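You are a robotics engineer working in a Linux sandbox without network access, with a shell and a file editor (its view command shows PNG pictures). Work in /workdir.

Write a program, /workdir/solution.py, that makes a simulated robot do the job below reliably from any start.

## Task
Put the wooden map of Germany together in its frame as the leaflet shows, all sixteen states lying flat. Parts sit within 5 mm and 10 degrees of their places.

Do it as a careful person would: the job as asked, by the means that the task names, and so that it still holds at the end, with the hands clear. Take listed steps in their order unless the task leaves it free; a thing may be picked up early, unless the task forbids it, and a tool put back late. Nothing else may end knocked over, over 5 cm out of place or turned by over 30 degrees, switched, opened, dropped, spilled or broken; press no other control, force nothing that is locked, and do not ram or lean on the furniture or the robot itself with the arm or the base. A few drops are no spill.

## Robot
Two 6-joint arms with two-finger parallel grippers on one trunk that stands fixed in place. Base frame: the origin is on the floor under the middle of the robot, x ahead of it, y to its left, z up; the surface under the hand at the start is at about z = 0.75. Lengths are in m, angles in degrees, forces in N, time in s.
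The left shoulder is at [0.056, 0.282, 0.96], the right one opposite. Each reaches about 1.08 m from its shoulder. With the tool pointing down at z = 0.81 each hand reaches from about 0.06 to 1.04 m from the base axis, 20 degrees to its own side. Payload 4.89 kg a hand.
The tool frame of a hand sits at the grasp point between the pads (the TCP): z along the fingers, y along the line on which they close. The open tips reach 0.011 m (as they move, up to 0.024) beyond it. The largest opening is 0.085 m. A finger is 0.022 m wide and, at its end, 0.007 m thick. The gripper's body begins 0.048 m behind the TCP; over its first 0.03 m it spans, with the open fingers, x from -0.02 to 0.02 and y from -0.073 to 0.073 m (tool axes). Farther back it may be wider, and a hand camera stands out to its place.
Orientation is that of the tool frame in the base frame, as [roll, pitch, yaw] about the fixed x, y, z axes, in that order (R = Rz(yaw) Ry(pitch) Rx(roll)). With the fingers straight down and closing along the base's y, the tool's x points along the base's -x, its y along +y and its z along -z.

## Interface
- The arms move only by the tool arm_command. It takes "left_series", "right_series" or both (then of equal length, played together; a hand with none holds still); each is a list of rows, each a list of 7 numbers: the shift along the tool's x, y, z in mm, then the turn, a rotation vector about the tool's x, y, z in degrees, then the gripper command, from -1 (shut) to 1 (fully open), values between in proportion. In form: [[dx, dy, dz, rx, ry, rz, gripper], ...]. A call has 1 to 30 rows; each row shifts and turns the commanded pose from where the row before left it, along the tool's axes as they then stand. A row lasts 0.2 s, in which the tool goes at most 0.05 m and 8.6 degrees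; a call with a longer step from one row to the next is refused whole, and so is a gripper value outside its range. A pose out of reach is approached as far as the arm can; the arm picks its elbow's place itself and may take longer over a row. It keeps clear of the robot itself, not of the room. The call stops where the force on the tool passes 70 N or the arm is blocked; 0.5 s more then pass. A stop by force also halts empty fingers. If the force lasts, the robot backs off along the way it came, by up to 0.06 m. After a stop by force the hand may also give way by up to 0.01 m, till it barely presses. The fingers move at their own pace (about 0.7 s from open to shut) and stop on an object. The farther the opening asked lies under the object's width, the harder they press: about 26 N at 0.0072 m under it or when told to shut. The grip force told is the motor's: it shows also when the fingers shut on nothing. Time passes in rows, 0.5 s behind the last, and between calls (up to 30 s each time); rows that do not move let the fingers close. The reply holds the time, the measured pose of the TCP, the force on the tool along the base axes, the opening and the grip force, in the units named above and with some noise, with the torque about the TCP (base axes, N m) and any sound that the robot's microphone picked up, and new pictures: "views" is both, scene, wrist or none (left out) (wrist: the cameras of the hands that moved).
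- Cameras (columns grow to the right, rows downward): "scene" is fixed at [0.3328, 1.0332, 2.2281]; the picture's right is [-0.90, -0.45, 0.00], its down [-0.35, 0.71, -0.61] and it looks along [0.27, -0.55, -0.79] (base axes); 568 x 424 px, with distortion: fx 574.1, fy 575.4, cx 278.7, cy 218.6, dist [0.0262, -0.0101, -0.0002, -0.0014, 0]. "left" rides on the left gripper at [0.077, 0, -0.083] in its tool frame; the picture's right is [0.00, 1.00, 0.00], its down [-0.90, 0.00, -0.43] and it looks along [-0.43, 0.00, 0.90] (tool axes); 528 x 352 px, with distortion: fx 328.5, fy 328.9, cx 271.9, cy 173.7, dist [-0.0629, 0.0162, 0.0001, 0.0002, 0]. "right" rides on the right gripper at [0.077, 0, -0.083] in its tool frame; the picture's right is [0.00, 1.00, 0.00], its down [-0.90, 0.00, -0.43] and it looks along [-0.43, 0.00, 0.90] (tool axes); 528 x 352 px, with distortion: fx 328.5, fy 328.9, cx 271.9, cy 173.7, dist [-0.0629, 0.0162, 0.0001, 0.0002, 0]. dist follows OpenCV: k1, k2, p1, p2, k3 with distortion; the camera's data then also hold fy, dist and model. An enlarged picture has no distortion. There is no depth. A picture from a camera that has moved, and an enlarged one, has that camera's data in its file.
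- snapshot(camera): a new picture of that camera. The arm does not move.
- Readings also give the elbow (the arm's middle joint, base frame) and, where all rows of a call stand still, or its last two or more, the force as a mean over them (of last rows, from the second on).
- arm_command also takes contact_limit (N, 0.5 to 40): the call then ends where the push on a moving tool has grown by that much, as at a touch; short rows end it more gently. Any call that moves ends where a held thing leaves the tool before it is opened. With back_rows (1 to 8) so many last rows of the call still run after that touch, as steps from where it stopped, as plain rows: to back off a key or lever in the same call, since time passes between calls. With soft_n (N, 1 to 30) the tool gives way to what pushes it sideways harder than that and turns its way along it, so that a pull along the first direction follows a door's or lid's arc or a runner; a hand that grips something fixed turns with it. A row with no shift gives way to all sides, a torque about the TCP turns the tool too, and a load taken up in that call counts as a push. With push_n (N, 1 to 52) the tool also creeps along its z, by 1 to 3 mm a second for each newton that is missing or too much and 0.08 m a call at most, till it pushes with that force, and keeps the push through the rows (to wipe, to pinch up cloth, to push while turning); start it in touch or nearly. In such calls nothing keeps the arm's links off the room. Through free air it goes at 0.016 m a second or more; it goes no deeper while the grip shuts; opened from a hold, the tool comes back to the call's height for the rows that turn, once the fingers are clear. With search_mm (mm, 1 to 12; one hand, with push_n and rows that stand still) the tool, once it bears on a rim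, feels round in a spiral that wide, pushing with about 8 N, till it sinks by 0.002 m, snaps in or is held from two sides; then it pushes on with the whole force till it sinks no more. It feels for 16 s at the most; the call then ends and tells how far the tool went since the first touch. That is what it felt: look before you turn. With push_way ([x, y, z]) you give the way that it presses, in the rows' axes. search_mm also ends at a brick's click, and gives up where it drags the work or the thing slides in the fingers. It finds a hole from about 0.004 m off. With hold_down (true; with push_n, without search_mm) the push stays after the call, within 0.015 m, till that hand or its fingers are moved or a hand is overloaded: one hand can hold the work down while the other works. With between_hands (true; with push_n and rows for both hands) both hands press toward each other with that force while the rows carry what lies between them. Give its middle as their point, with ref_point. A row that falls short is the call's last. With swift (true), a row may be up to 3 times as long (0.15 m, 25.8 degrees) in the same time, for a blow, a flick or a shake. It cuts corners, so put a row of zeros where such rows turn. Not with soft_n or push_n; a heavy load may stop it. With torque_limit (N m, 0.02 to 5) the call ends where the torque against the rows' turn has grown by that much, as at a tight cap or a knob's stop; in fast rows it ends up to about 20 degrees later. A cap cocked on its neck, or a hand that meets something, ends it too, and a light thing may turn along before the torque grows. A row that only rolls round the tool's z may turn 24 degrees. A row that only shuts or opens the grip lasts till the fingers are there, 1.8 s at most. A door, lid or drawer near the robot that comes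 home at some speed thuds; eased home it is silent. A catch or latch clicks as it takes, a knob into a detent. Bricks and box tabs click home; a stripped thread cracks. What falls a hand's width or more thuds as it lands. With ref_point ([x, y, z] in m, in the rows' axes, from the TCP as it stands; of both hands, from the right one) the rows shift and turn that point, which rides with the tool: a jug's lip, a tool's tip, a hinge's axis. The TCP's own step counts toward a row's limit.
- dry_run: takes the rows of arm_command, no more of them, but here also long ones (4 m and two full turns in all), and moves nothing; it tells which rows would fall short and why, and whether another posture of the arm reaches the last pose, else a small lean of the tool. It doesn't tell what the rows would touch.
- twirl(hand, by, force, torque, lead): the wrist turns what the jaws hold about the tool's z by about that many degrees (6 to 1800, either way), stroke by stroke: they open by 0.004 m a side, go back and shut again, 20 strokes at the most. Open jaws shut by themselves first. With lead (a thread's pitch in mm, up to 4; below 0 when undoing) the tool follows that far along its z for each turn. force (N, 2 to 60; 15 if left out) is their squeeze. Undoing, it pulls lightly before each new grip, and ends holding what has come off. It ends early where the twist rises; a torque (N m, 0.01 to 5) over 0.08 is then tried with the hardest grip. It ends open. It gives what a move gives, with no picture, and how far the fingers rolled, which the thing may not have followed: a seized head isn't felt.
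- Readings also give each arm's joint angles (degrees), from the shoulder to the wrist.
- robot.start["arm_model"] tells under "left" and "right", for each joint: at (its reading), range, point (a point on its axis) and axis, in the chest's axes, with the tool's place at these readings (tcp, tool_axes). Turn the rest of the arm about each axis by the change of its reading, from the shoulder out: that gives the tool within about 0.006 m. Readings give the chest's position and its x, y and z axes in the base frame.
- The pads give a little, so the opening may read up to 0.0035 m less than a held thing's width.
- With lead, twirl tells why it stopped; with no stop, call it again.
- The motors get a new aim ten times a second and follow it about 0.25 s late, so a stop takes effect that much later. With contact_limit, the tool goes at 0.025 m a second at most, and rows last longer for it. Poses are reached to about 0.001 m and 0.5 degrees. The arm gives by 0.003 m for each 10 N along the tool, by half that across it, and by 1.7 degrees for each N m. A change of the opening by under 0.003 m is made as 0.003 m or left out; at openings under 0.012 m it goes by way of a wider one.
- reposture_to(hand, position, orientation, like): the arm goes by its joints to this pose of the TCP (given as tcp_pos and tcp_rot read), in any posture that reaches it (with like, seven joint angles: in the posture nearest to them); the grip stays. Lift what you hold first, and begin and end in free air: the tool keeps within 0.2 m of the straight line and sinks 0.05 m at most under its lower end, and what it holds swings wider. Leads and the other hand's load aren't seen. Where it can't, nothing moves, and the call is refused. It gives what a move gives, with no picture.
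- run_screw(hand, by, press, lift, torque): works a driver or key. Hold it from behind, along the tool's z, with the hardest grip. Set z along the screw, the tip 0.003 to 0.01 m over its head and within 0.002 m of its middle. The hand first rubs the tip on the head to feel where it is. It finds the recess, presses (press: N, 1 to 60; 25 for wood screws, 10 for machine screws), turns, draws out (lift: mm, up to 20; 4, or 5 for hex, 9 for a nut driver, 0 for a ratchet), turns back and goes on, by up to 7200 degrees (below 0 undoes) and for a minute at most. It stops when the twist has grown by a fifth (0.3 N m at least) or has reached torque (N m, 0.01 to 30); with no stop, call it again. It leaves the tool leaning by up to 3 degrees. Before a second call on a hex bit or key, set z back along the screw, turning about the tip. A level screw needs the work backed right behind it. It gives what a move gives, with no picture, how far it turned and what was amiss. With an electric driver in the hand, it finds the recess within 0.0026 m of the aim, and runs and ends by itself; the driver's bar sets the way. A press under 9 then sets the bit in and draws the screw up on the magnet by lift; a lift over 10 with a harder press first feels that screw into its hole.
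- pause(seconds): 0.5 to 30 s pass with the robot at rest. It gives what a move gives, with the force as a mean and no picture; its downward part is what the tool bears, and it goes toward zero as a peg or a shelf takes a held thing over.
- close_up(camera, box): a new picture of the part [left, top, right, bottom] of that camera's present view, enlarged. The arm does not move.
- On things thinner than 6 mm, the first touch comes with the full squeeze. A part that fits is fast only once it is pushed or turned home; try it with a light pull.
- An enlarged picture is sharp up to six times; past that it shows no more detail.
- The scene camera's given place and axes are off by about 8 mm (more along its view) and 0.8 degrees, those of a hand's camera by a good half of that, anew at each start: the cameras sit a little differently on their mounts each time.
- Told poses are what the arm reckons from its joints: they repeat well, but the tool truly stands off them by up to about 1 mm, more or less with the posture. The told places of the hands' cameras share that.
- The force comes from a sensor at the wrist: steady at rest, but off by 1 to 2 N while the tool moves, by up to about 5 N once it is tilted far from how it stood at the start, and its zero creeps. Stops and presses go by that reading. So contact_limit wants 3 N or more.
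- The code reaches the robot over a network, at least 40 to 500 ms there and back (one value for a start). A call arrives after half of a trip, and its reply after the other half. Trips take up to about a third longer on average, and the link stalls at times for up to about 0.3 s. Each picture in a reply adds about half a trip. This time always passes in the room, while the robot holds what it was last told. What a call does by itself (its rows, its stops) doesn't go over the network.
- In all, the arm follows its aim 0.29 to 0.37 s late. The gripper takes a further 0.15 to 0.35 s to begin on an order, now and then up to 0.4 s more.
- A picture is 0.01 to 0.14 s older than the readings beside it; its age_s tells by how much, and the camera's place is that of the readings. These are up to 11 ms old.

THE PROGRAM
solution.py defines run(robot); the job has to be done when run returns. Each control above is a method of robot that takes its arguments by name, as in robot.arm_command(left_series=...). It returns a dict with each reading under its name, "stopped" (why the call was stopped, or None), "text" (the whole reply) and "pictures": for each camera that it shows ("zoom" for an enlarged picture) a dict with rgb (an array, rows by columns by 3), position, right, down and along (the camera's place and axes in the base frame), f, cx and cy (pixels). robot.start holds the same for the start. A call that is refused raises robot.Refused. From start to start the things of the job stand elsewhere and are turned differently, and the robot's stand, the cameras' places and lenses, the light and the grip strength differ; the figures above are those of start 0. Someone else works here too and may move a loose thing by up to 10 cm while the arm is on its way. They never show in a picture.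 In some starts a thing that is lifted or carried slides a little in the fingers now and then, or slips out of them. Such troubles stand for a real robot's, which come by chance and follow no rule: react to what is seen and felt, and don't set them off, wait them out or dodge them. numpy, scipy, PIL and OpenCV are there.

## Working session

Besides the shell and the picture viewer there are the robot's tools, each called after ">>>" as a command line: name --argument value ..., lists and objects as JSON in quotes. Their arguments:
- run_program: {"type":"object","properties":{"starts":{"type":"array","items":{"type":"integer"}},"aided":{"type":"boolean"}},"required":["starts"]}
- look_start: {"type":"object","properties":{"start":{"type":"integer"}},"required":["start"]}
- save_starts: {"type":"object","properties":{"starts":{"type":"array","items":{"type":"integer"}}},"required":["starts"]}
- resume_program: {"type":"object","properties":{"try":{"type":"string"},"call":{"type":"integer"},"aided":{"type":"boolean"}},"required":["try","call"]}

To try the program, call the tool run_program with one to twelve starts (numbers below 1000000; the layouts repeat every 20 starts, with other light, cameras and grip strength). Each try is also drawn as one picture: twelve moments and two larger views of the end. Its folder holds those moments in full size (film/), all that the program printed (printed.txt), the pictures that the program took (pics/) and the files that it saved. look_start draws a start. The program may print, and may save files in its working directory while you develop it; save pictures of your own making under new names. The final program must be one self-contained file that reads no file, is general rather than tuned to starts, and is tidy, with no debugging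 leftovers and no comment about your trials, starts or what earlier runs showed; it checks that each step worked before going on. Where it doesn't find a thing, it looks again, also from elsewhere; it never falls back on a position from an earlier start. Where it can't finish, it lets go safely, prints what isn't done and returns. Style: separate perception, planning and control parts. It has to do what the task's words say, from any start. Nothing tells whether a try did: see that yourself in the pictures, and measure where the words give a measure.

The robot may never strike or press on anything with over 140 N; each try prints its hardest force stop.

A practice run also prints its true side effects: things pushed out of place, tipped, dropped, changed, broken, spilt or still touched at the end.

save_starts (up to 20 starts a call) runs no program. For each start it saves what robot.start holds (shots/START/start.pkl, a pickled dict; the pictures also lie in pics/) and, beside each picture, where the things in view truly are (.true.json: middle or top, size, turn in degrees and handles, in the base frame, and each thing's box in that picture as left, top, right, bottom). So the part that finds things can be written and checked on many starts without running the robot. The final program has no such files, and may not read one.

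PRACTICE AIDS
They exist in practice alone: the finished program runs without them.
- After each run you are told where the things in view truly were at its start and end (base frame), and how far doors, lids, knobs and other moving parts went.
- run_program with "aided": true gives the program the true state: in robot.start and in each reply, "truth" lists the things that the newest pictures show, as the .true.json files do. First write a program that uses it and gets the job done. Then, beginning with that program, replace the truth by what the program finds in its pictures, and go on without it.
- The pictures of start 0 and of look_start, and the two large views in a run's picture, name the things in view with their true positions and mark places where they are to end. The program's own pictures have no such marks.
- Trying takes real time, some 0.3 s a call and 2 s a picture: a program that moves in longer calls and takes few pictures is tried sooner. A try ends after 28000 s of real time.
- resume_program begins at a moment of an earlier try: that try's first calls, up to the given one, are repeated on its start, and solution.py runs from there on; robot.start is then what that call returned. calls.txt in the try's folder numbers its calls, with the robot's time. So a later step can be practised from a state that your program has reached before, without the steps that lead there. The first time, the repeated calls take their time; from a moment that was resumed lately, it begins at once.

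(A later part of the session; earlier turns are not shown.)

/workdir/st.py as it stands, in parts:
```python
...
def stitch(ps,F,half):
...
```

View /workdir/v/a.png

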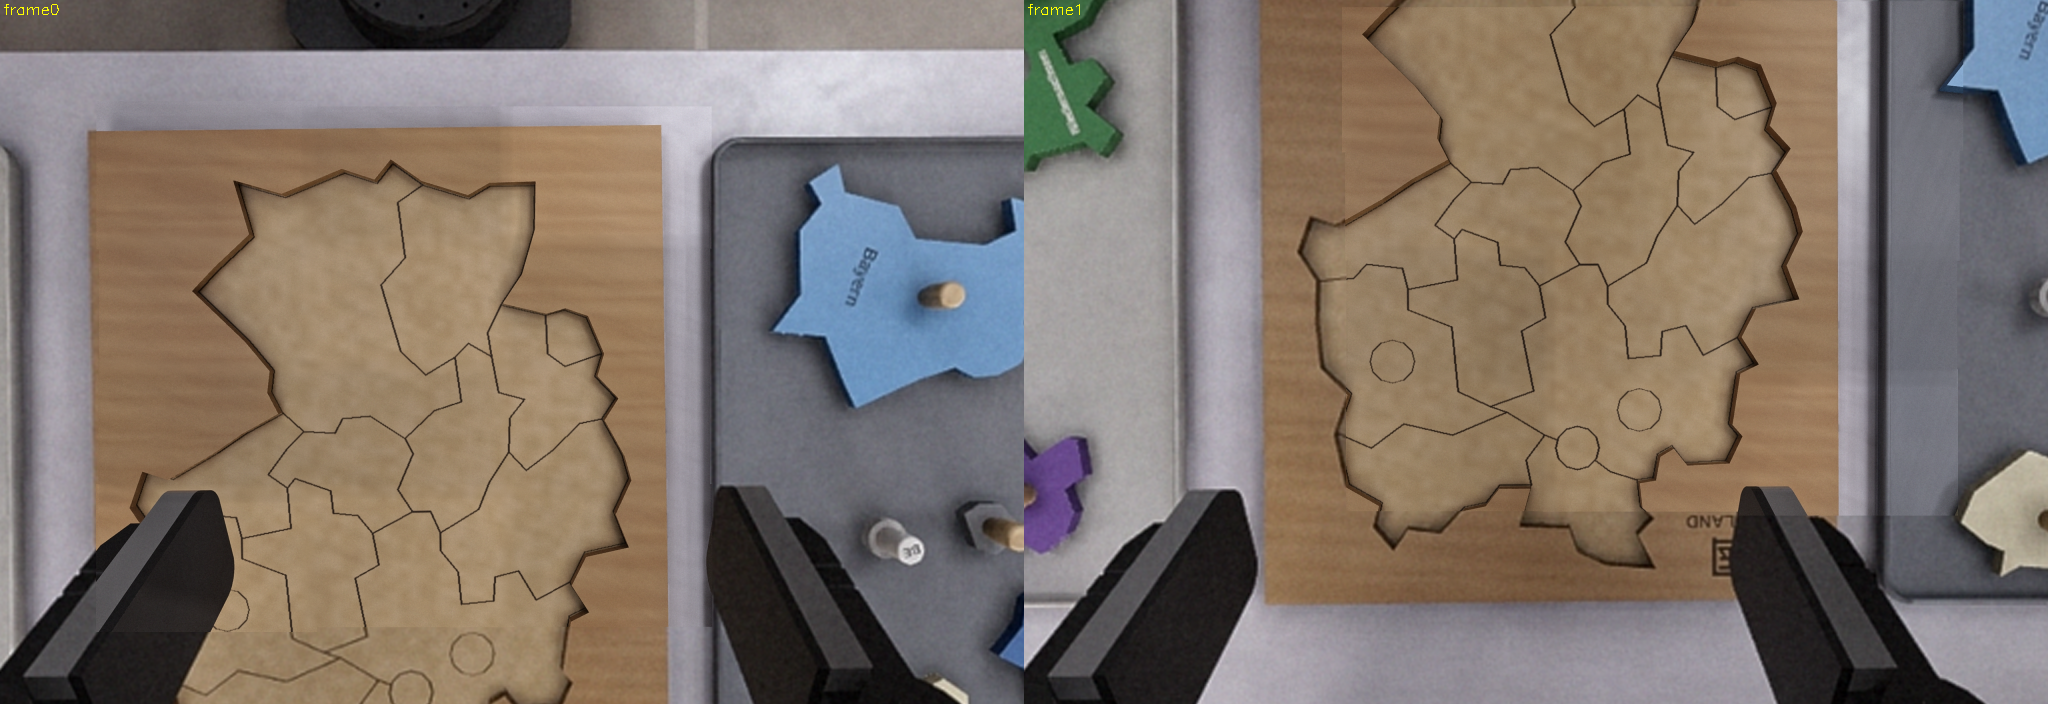

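```bash
cd /workdir; cat > dev/base.py <<'E'
import numpy as np, pickle, time
from scipy.spatial.transform import Rotation as Rot

CAM=np.array([0.077,0,-0.083])
def rot_of(rpy): return Rot.from_euler('xyz', rpy, degrees=True).as_matrix()
def down(yaw, tilt=0):
    return (Rot.from_euler('z', yaw, degrees=True)*Rot.from_euler('xyz',[180,0,180],degrees=True)*Rot.from_euler('y',tilt,degrees=True)).as_matrix()
class Arm:
    def __init__(s, robot, side):
        s.robot=robot; s.side=side; s.grip=1.0; s.read(robot.start)
        s.cp=s.p.copy(); s.cR=s.R.copy()
    def read(s,r):
        s.r=r; s.p=np.array(r[s.side+'_tcp_pos']); s.R=rot_of(r[s.side+'_tcp_rot'])
    def rows(s,p,R,step=45,turn=8):
        p0=s.cp; R0=s.cR
        d=np.array(p)-p0; w=Rot.from_matrix(R0.T@R).as_rotvec()
        n=int(max(1,np.ceil(np.linalg.norm(d)*1000/step),np.ceil(np.degrees(np.linalg.norm(w))/turn)))
        rows=[];Rc=R0
        for i in range(n):
            rows.append([*(Rc.T@d*1000/n),*np.degrees(w/n),s.grip]); Rc=Rc@Rot.from_rotvec(w/n).as_matrix()
        return [[float(x) for x in r] for r in rows]
    def go(s,p,R,step=45,turn=8,**k):
        rows=s.rows(p,R,step,turn)
        while rows:
            r=s.robot.arm_command(**{s.side+'_series':rows[:30]},**k); rows=rows[30:]
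        s.read(r); s.cp=np.array(p,float); s.cR=R
        s.show(r)
        if r['stopped'] or np.linalg.norm(s.p-p)>0.004: s.cp=s.p.copy(); s.cR=s.R.copy()
        return r
    def show(s,r):
        s.read(r)
        print(s.side,'goal',np.round(s.cp,4),'err mm',np.round((s.p-s.cp)*1000,2),'rot',np.round(np.degrees(Rot.from_matrix(s.cR.T@s.R).as_rotvec()),2),'F',r[s.side+'_force'],'op',r[s.side+'_opening'],r[s.side+'_grasp_force'],r['stopped'],r['time'])
E
cat dev/base.py > solution.py; cat >> solution.py <<'E'
def run(robot):
    L=Arm(robot,'left'); R=Arm(robot,'right')
    log=[]
    truth={t['name']:t for t in robot.start['truth']}
    def zoom(tag,arm,box):
        r=robot.close_up(camera=arm.side,box=[int(b) for b in box]); log.append((tag,arm.side,r['pictures']['zoom'],arm.p.copy(),arm.R.copy(),r.get('truth')))
    def camat(arm,c,yaw,tilt):
        Rm=down(yaw,tilt); arm.go(np.array(c)-Rm@CAM,Rm); arm.show(robot.pause(seconds=0.5))
    R.go([0.5,-0.5,1.0],down(0))
    fx,fy,_=truth['map frame']['centre']
    camat(L,[fx+0.04,fy,1.12],0,25.4)
    zoom('frame0',L,[0,0,528,352])
    for j in range(6):
        for i in range(3):
            u=272-132+i*86; v=max(0,174-195+j*55)
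            zoom('frame0',L,[u,v,u+92,v+61])
    for k,(c,yaw,tilt) in enumerate([([fx-0.14,fy,1.06],0,0),([fx,fy+0.16,1.06],-90,0)]):
        camat(L,c,yaw,tilt)
        zoom(f'frame{k+1}',L,[0,0,528,352])
        for j in range(3):
            for i in range(3 if k==0 else 3):
                u=272-195+i*125; v=30+j*85
                zoom(f'frame{k+1}',L,[u,v,u+140,v+93])
    # small moves
    p=np.array([fx,fy,0.85]); L.go(p,down(0)); L.show(robot.pause(seconds=1))
    for d in ([.2,0,0],[.2,0,0],[-.4,0,0],[0,.3,0],[0,-.3,0],[0,0,-.3],[1,1,0],[-1,-1,0]):
        p=p+np.array(d)/1000; L.go(p,down(0)); L.show(robot.pause(seconds=0.5))
    for y in (0.3,0.6,0):
        L.go(p,down(y)); L.show(robot.pause(seconds=0.5))
    # tip height against opening
    for g in (-0.45,-0.72,-1):
        L.grip=g; L.go([fx+0.06,fy+0.56,0.80],down(0)); L.go(L.cp,L.cR)
        r=L.go([fx+0.06,fy+0.56,0.765],down(0),step=2,contact_limit=4); print(r['text']); L.show(robot.pause(seconds=0.5)) 
        L.go(L.cp+[0,0,0.03],down(0))
        zoom('fingers',L,[0,0,528,352])
    pickle.dump(log,open('log.pkl','wb'))
E
sed -i 's/    # tip height against opening/    L.go([fx-0.09,fy+0.53,0.85],down(0))/; s/fx+0.06,fy+0.56/fx-0.09,fy+0.53/' solution.py; python3 - <<'E'
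import json
for t in json.load(open('/workdir/shots/13/pics/000_scene.true.json'))['things']: print(t['name'],t['centre'],t['yaw'])
E
```

```text
map frame [0.593, 0.054, 0.757] -91.0
bavaria piece [0.516, 0.302, 0.766] 173.0
lower saxony piece [0.515, -0.188, 0.766] 114.0
north rhine-westphalia piece [0.727, -0.332, 0.766] -88.0
baden-wuerttemberg piece [0.743, 0.293, 0.766] -159.0
brandenburg piece [0.521, 0.445, 0.766] -154.0
mecklenburg piece [0.504, -0.328, 0.766] -95.0
saxony-anhalt piece [0.881, -0.193, 0.762] 63.0
hesse piece [0.663, 0.568, 0.762] 140.0
rhineland-palatinate piece [0.623, 0.448, 0.766] -32.0
saxony piece [0.565, -0.337, 0.766] -99.0
thuringia piece [0.635, -0.229, 0.766] 1.0
schleswig-holstein piece [0.698, 0.374, 0.766] -113.0
saarland piece [0.635, 0.342, 0.766] -72.0
hamburg peg [0.753, -0.254, 0.766] -149.0
bremen peg [0.638, -0.352, 0.766] 79.0
```

>>> run_program --starts '[13]' --aided true

```text
start 13: the program ran to its end; ended at 87 s after 89 calls; force stops 0; side effects: none; picture: runs/005_start13/film.png
truly, at the start (base frame, m): map frame middle [0.593, 0.054, 0.757], turned -91.0 degrees; bavaria piece middle [0.516, 0.302, 0.766], turned 173.0 degrees; lower saxony piece middle [0.515, -0.188, 0.766], turned 114.0 degrees; north rhine-westphalia piece middle [0.727, -0.332, 0.766], turned -88.0 degrees; baden-wuerttemberg piece middle [0.743, 0.293, 0.766], turned -159.0 degrees; brandenburg piece middle [0.521, 0.445, 0.766], turned -154.0 degrees; mecklenburg piece middle [0.504, -0.328, 0.766], turned -95.0 degrees; saxony-anhalt piece middle [0.881, -0.193, 0.762], turned 63.0 degrees; hesse piece middle [0.663, 0.568, 0.762], turned 140.0 degrees; rhineland-palatinate piece middle [0.623,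 0.448, 0.766], turned -32.0 degrees; saxony piece middle [0.565, -0.337, 0.766], turned -99.0 degrees; thuringia piece middle [0.635, -0.229, 0.766], turned 1.0 degrees; schleswig-holstein piece middle [0.698, 0.374, 0.766], turned -113.0 degrees; saarland piece middle [0.635, 0.342, 0.766], turned -72.0 degrees; hamburg peg middle [0.753, -0.254, 0.766], turned -149.0 degrees; bremen peg middle [0.638, -0.352, 0.766], turned 79.0 degrees
truly, at the end (base frame, m): map frame middle [0.593, 0.054, 0.757], turned -91.0 degrees; bavaria piece middle [0.516, 0.302, 0.766], turned 173.0 degrees; lower saxony piece middle [0.515, -0.188, 0.766], turned 114.0 degrees; north rhine-westphalia piece middle [0.727, -0.332, 0.766], turned -88.0 degrees; baden-wuerttemberg piece middle [0.743, 0.293, 0.766], turned -159.0 degrees; brandenburg piece middle [0.521, 0.445, 0.766], turned -154.0 degrees; mecklenburg piece middle [0.504, -0.328, 0.766], turned -95.0 degrees; saxony-anhalt piece middle [0.881, -0.193, 0.762], turned 63.0 degrees; hesse piece middle [0.663, 0.568, 0.762], turned 140.0 degrees; rhineland-palatinate piece middle [0.623, 0.448, 0.766], turned -32.0 degrees; saxony piece middle [0.565, -0.337, 0.766], turned -99.0 degrees; thuringia piece middle [0.635, -0.229, 0.766], turned 1.0 degrees; schleswig-holstein piece middle [0.698, 0.374, 0.766], turned -113.0 degrees; saarland piece middle [0.635, 0.342, 0.766], turned -72.0 degrees; hamburg peg middle [0.753, -0.254, 0.766], turned -149.0 degrees; bremen peg middle [0.638, -0.352, 0.766], turned 79.0 degrees
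5]
right_tcp_pos: [0.5002, -0.4995, 1.0004]
right_tcp_rot: [180.0, 0.0, -180.0]
right_force: [0.0, -0.3, -0.2]
right_ft_torque: [0.05, 0.02, -0.01]
right_opening: 0.0851
right_grasp_force: 0.1
right_joint angles: [-27.7, -5.2, 0.0, 116.3, 111.0, 90.0, -27.7]
right_elbow: [0.029, -0.396, 1.3831]
left joints allow a turn about the tool's z of: [130.0, -210.0]
chest position: [-0.0001, 0.0, 0.96]
chest axes: [[1.0, 0.0, 0.0], [0.0, 1.0, 0.0], [0.0, 0.0, 1.0]]
stopped in row 15 (left hand): the force on the tool changed by as much as was asked; the commanded pose now lies on the row's line, as far along as the tool got
left goal [0.5028 0.5841 0.7749] err mm [0.  0.1 0. ] rot [ 0.1 -0.   0. ] F [0.0, 0.3, 0.2] op 0.0112 0.1 None 76.4
left goal [0.5028 0.5841 0.8049] err mm [-0.8 -0.3 -0. ] rot [-0.1 -0.2 -0.4] F [-0.4, 0.0, -0.4] op 0.0115 0.0 None 77.5
left goal [0.503 0.584 0.8  ] err mm [-0.7 -0.3 -0.1] rot [-0.1 -0.1 -0.4] F [-0.1, 0.5, 0.6] op 0.0 30.0 None 79.5
left goal [0.503 0.584 0.8  ] err mm [-0.7 -0.3 -0.1] rot [-0.1 -0.1 -0.4] F [-0.1, 0.2, 0.6] op 0.0 29.8 None 80.5
left goal [0.503 0.584 0.765] err mm [-0.2 -0.1  9.6] rot [-0.1 -0.1 -0.4] F [0.3, 0.0, 1.1] op 0.0 30.5 stopped in row 16 (left hand): the force on the tool changed by as much as was asked; the commanded pose now lies on the row's line, as far along as the tool got 84.4
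time: 84.4
left_tcp_pos: [0.5028, 0.5839, 0.7746]
left_tcp_rot: [179.9, 0.1, -179.6]
left_force: [0.3, 0.0, 1.1]
left_ft_torque: [-0.01, 0.03, 0.02]
left_opening: 0.0
left_grasp_force: 30.5
left_joint angles: [-36.8, 21.5, 0.0, 128.4, 150.0, 90.0, -36.4]
left_elbow: [0.189, 0.5081, 1.355]
right_tcp_pos: [0.5003, -0.4995, 1.0004]
right_tcp_rot: [180.0, 0.0, -180.0]
right_force: [0.1, -0.2, 0.1]
right_ft_torque: [0.02, -0.01, -0.01]
right_opening: 0.0851
right_grasp_force: 0.0
right_joint angles: [-27.7, -5.2, 0.0, 116.3, 111.0, 90.0, -27.7]
right_elbow: [0.029, -0.396, 1.3831]
left joints allow a turn about the tool's z of: [130.0, -210.0]
chest position: [-0.0001, 0.0, 0.96]
chest axes: [[1.0, 0.0, 0.0], [0.0, 1.0, 0.0], [0.0, 0.0, 1.0]]
stopped in row 16 (left hand): the force on the tool changed by as much as was asked; the commanded pose now lies on the row's line, as far along as the tool got
left goal [0.5028 0.5839 0.7746] err mm [0. 0. 0.] rot [0. 0. 0.] F [0.2, 0.3, 0.6] op 0.0 30.4 None 85.6
left goal [0.5028 0.5839 0.8046] err mm [-0.5 -0.1  0. ] rot [-0.1 -0.2  0.1] F [0.6, 0.0, 0.1] op 0.0 30.2 None 86.6
```

```bash
cd /workdir; grep goal runs/005_start13/printed.txt | cut -c1-170; cat > st2.py <<'E'
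from st import *
l=pickle.load(open('runs/005_start13/log.pkl','rb'))
for k,t in enumerate(('frame0','frame1','frame2')):
    ps=[x[2] for x in l if x[0]==t]
    im,K,R,c=stitch(ps,1800 if k==0 else 1200,(0.8,0.55))
    cv2.imwrite(f'v/f{k}.png',im[:,:,::-1]); pickle.dump((im,K,R,c),open(f'dev/f{k}.pkl','wb'))
ims=[cv2.resize(cv2.imread(f'v/f{k}.png'),(880,605),interpolation=cv2.INTER_AREA) for k in range(3)]+[cv2.resize([x[2] for x in l if x[0]=='fingers'][1]['rgb'][:,:,::-1],(880,605))]
cv2.imwrite('v/a.png',np.vstack([np.hstack(ims[:2]),np.hstack(ims[2:])]))
E
python3 st2.py
```

```text
right goal [ 0.5 -0.5  1. ] err mm [0.6 0.2 0.1] rot [-0.2  0.  -0. ] F [0.1, 0.4, 0.3] op 0.0851 0.0 None 2.3
left goal [0.667 0.054 1.012] err mm [-0.06  0.1  -0.1 ] rot [0.01 0.2  0.18] F [-1.0, -0.8, -0.6] op 0.0851 0.1 None 5.0
left goal [0.667 0.054 1.012] err mm [-0.06  0.1  -0.1 ] rot [0.01 0.2  0.18] F [-1.0, -0.7, -0.8] op 0.0851 0.1 None 6.2
left goal [0.53  0.054 0.977] err mm [ 0.8 -0.3  0.3] rot [0.1 0.1 0.1] F [-0.2, 0.0, 0.6] op 0.0851 0.1 None 14.3
left goal [0.53  0.054 0.977] err mm [ 0.8 -0.2  0.3] rot [0.1 0.1 0.1] F [-0.2, -0.2, 0.6] op 0.0851 0.1 None 15.5
left goal [0.593 0.137 0.977] err mm [-0.1  0.2 -0.2] rot [ 0.2 -0.1  0.1] F [0.3, -0.3, 0.3] op 0.0851 0.1 None 22.8
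left goal [0.593 0.137 0.977] err mm [ 0.   0.2 -0.2] rot [ 0.2 -0.1  0.1] F [0.5, -0.3, 0.4] op 0.0851 0.1 None 24.0
left goal [0.593 0.054 0.85 ] err mm [-0.4 -0.9 -0.4] rot [ 0.1  0.2 -0. ] F [-0.1, 0.0, 0.3] op 0.0851 0.1 None 30.2
left goal [0.593 0.054 0.85 ] err mm [-0.2 -0.5 -0.6] rot [0.1 0.2 0.1] F [0.0, 0.1, 0.5] op 0.0851 0.0 None 31.9
left goal [0.5932 0.054  0.85  ] err mm [-0.4 -0.5 -0.6] rot [0.1 0.2 0.1] F [0.0, 0.1, 0.1] op 0.0851 0.1 None 33.0
left goal [0.5932 0.054  0.85  ] err mm [-0.4 -0.5 -0.6] rot [0.1 0.2 0.1] F [0.2, 0.2, 0.5] op 0.0851 0.1 None 34.2
left goal [0.5934 0.054  0.85  ] err mm [-0.6 -0.5 -0.6] rot [0.1 0.2 0.1] F [0.2, 0.4, 0.2] op 0.0851 0.1 None 35.2
left goal [0.5934 0.054  0.85  ] err mm [-0.6 -0.5 -0.6] rot [0.1 0.2 0.1] F [0.2, 0.2, 0.2] op 0.0851 0.1 None 36.4
left goal [0.593 0.054 0.85 ] err mm [-0.2 -0.5 -0.6] rot [0.1 0.2 0.1] F [0.1, 0.0, 0.5] op 0.0851 0.1 None 37.4
left goal [0.593 0.054 0.85 ] err mm [-0.2 -0.5 -0.6] rot [0.1 0.2 0.1] F [0.0, 0.2, 0.4] op 0.0851 0.1 None 38.6
left goal [0.593  0.0543 0.85  ] err mm [-0.2 -0.8 -0.6] rot [0.1 0.2 0.1] F [0.0, 0.2, 0.5] op 0.0851 0.0 None 39.6
left goal [0.593  0.0543 0.85  ] err mm [-0.2 -0.8 -0.6] rot [0.1 0.2 0.1] F [0.0, 0.1, 0.5] op 0.0851 0.1 None 40.8
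left goal [0.593 0.054 0.85 ] err mm [-0.2 -0.5 -0.6] rot [0.1 0.2 0.1] F [0.2, 0.2, 0.1] op 0.0851 0.1 None 41.8
left goal [0.593 0.054 0.85 ] err mm [-0.2 -0.5 -0.6] rot [0.1 0.2 0.1] F [0.2, 0.0, 0.3] op 0.0851 0.1 None 43.0
left goal [0.593  0.054  0.8497] err mm [-0.2 -0.5 -0.3] rot [0.1 0.2 0.1] F [0.4, 0.3, 0.3] op 0.0851 0.1 None 44.0
left goal [0.593  0.054  0.8497] err mm [-0.2 -0.5 -0.3] rot [0.1 0.2 0.1] F [0.2, 0.3, 0.5] op 0.0851 0.1 None 45.3
left goal [0.594  0.055  0.8497] err mm [-0.2 -0.8 -0.2] rot [0.1 0.2 0.1] F [-0.2, 0.3, 0.4] op 0.0851 0.0 None 46.3
left goal [0.594  0.055  0.8497] err mm [-0.1 -0.8 -0.2] rot [0.1 0.2 0.1] F [-0.1, 0.4, 0.3] op 0.0851 0.1 None 47.5
left goal [0.593  0.054  0.8497] err mm [ 0.  -0.3  0. ] rot [0.1 0.2 0.1] F [0.0, 0.5, -0.2] op 0.0851 0.0 None 48.5
left goal [0.593  0.054  0.8497] err mm [ 0.  -0.3  0. ] rot [0.1 0.2 0.1] F [-0.2, 0.4, 0.1] op 0.0851 0.0 None 49.7
left goal [0.593  0.054  0.8497] err mm [ 0.  -0.3  0. ] rot [ 0.1  0.2 -0.1] F [-0.2, 0.5, 0.0] op 0.0851 0.0 None 50.7
left goal [0.593  0.054  0.8497] err mm [ 0.  -0.3  0. ] rot [ 0.1  0.2 -0.1] F [-0.1, 0.5, 0.1] op 0.0851 0.1 None 51.9
left goal [0.593  0.054  0.8497] err mm [ 0.  -0.3  0. ] rot [0.1 0.2 0.2] F [-0.1, 0.5, -0.1] op 0.0851 0.0 None 53.0
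left goal [0.593  0.054  0.8497] err mm [ 0.  -0.3  0. ] rot [0.1 0.2 0.2] F [0.0, 0.2, 0.0] op 0.0851 0.1 None 54.2
left goal [0.593  0.054  0.8497] err mm [ 0.  -0.3  0. ] rot [0.1 0.2 0.1] F [-0.2, 0.4, -0.1] op 0.0851 0.0 None 55.2
left goal [0.593  0.054  0.8497] err mm [ 0.  -0.3  0. ] rot [0.1 0.2 0.1] F [-0.2, 0.4, 0.1] op 0.0851 0.2 None 56.5
left goal [0.503 0.584 0.85 ] err mm [-0.6 -0.2 -0.4] rot [0.3 0.1 0.1] F [0.0, -0.1, 0.3] op 0.0851 0.1 None 59.7
left goal [0.503 0.584 0.8  ] err mm [-0.3 -0.3 -0.3] rot [-0.1 -0.1  0.1] F [0.1, 0.1, 0.5] op 0.0231 0.1 None 61.5
left goal [0.503 0.584 0.8  ] err mm [-0.3 -0.2 -0.3] rot [-0.1 -0.1  0.1] F [0.0, 0.0, 0.6] op 0.0231 0.1 None 62.6
left goal [0.503 0.584 0.765] err mm [0.2 0.1 9.6] rot [-0.1 -0.1  0.1] F [0.5, -0.1, 1.4] op 0.0231 0.0 stopped in row 15 (left hand): the force on the tool changed by a
left goal [0.5032 0.5841 0.7746] err mm [0. 0. 0.] rot [0. 0. 0.] F [0.5, -0.2, 0.3] op 0.0231 0.1 None 67.5
left goal [0.5032 0.5841 0.8046] err mm [-0.7  0.   0. ] rot [-0.1 -0.2  0.1] F [-0.2, 0.7, -0.1] op 0.0234 0.0 None 68.5
left goal [0.503 0.584 0.8  ] err mm [-0.4 -0.   0.1] rot [0.2 0.3 0.1] F [-0.2, -0.3, 0.5] op 0.0115 0.0 None 70.5
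left goal [0.503 0.584 0.8  ] err mm [-0.4 -0.   0.1] rot [0.2 0.3 0.1] F [-0.2, -0.3, 0.6] op 0.0115 0.0 None 71.5
left goal [0.503 0.584 0.765] err mm [-0.2  0.1  9.9] rot [0.1 0.3 0.1] F [0.1, 0.4, 0.8] op 0.0115 0.2 stopped in row 15 (left hand): the force on the tool changed by as
left goal [0.5028 0.5841 0.7749] err mm [0.  0.1 0. ] rot [ 0.1 -0.   0. ] F [0.0, 0.3, 0.2] op 0.0112 0.1 None 76.4
left goal [0.5028 0.5841 0.8049] err mm [-0.8 -0.3 -0. ] rot [-0.1 -0.2 -0.4] F [-0.4, 0.0, -0.4] op 0.0115 0.0 None 77.5
left goal [0.503 0.584 0.8  ] err mm [-0.7 -0.3 -0.1] rot [-0.1 -0.1 -0.4] F [-0.1, 0.5, 0.6] op 0.0 30.0 None 79.5
left goal [0.503 0.584 0.8  ] err mm [-0.7 -0.3 -0.1] rot [-0.1 -0.1 -0.4] F [-0.1, 0.2, 0.6] op 0.0 29.8 None 80.5
left goal [0.503 0.584 0.765] err mm [-0.2 -0.1  9.6] rot [-0.1 -0.1 -0.4] F [0.3, 0.0, 1.1] op 0.0 30.5 stopped in row 16 (left hand): the force on the tool changed by a
left goal [0.5028 0.5839 0.7746] err mm [0. 0. 0.] rot [0. 0. 0.] F [0.2, 0.3, 0.6] op 0.0 30.4 None 85.6
left goal [0.5028 0.5839 0.8046] err mm [-0.5 -0.1  0. ] rot [-0.1 -0.2  0.1] F [0.6, 0.0, 0.1] op 0.0 30.2 None 86.6
```

View /workdir/v/a.png

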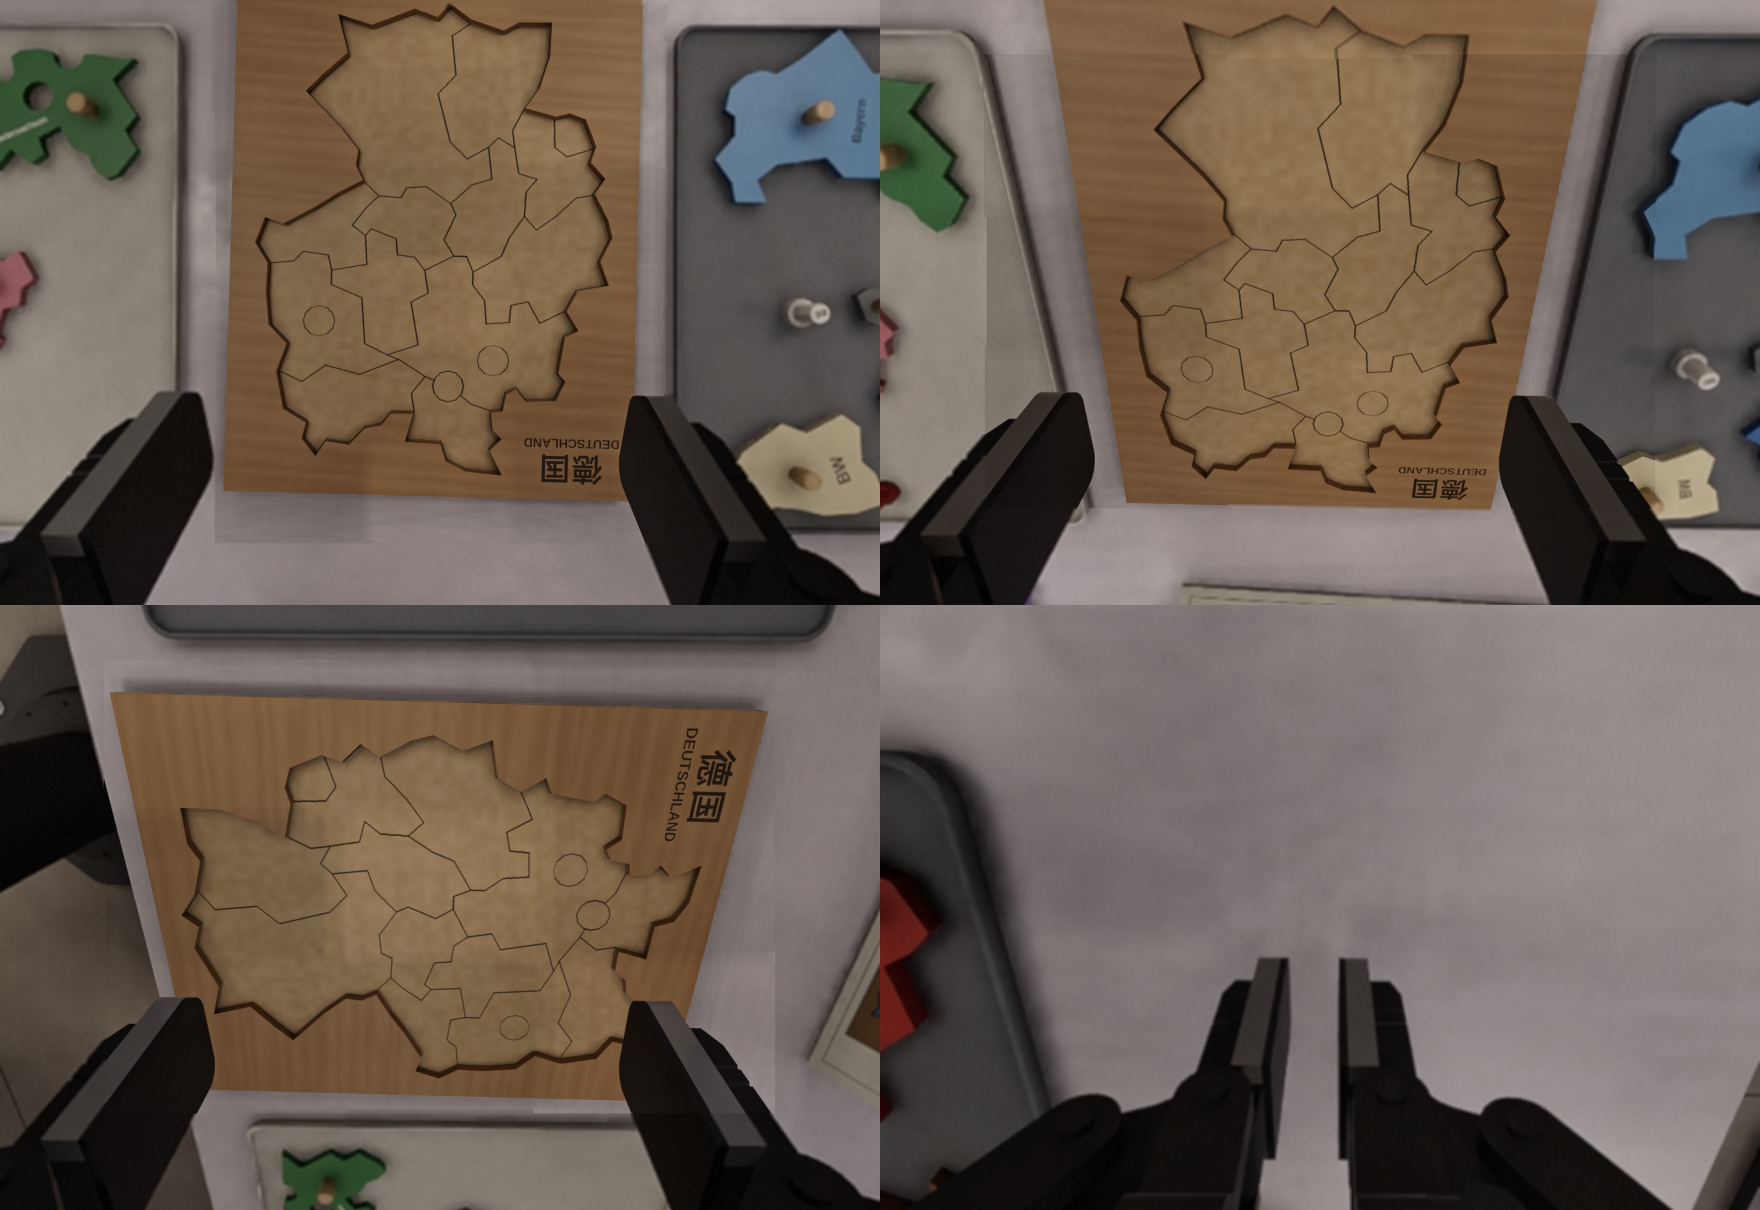

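```bash
cd /workdir; cat > rect.py <<'E'
import pickle,cv2,numpy as np
im,K,R,c=pickle.load(open('dev/f0.pkl','rb'))
def rect(im,K,R,c,z,S=6,pose=(0.593,0.054,-91)):
    a=np.radians(pose[2]); X,Y=np.meshgrid(np.arange(-135*S,135*S)/S,-np.arange(-170*S,170*S)/S)
    P=np.stack([pose[0]+(np.cos(a)*X-np.sin(a)*Y)/1000,pose[1]+(np.sin(a)*X+np.cos(a)*Y)/1000,np.full_like(X,z)],-1)
    q=(P-c)@R.T; u=K[0,0]*q[...,0]/q[...,2]+K[0,2]; v=K[1,1]*q[...,1]/q[...,2]+K[1,2]
    return cv2.remap(im,u.astype(np.float32),v.astype(np.float32),cv2.INTER_CUBIC)
o=rect(im,K,R,c,0.757)
cv2.imwrite('v/r0.png',o[:,:,::-1])
g=o.copy()
g=(255*(g/255.)**0.7).astype(np.uint8)
for x in range(0,g.shape[1],200): cv2.putText(g,str(x),(x,20),0,0.7,(255,255,0),2); cv2.line(g,(x,0),(x,30),(255,255,0))
for y in range(0,g.shape[0],200): cv2.putText(g,str(y),(0,y),0,0.7,(255,255,0),2); cv2.line(g,(0,y),(30,y),(255,255,0))
cv2.imwrite('v/a.png',g[:,:,::-1])
E
python3 rect.py
```

```text
(no output)
```

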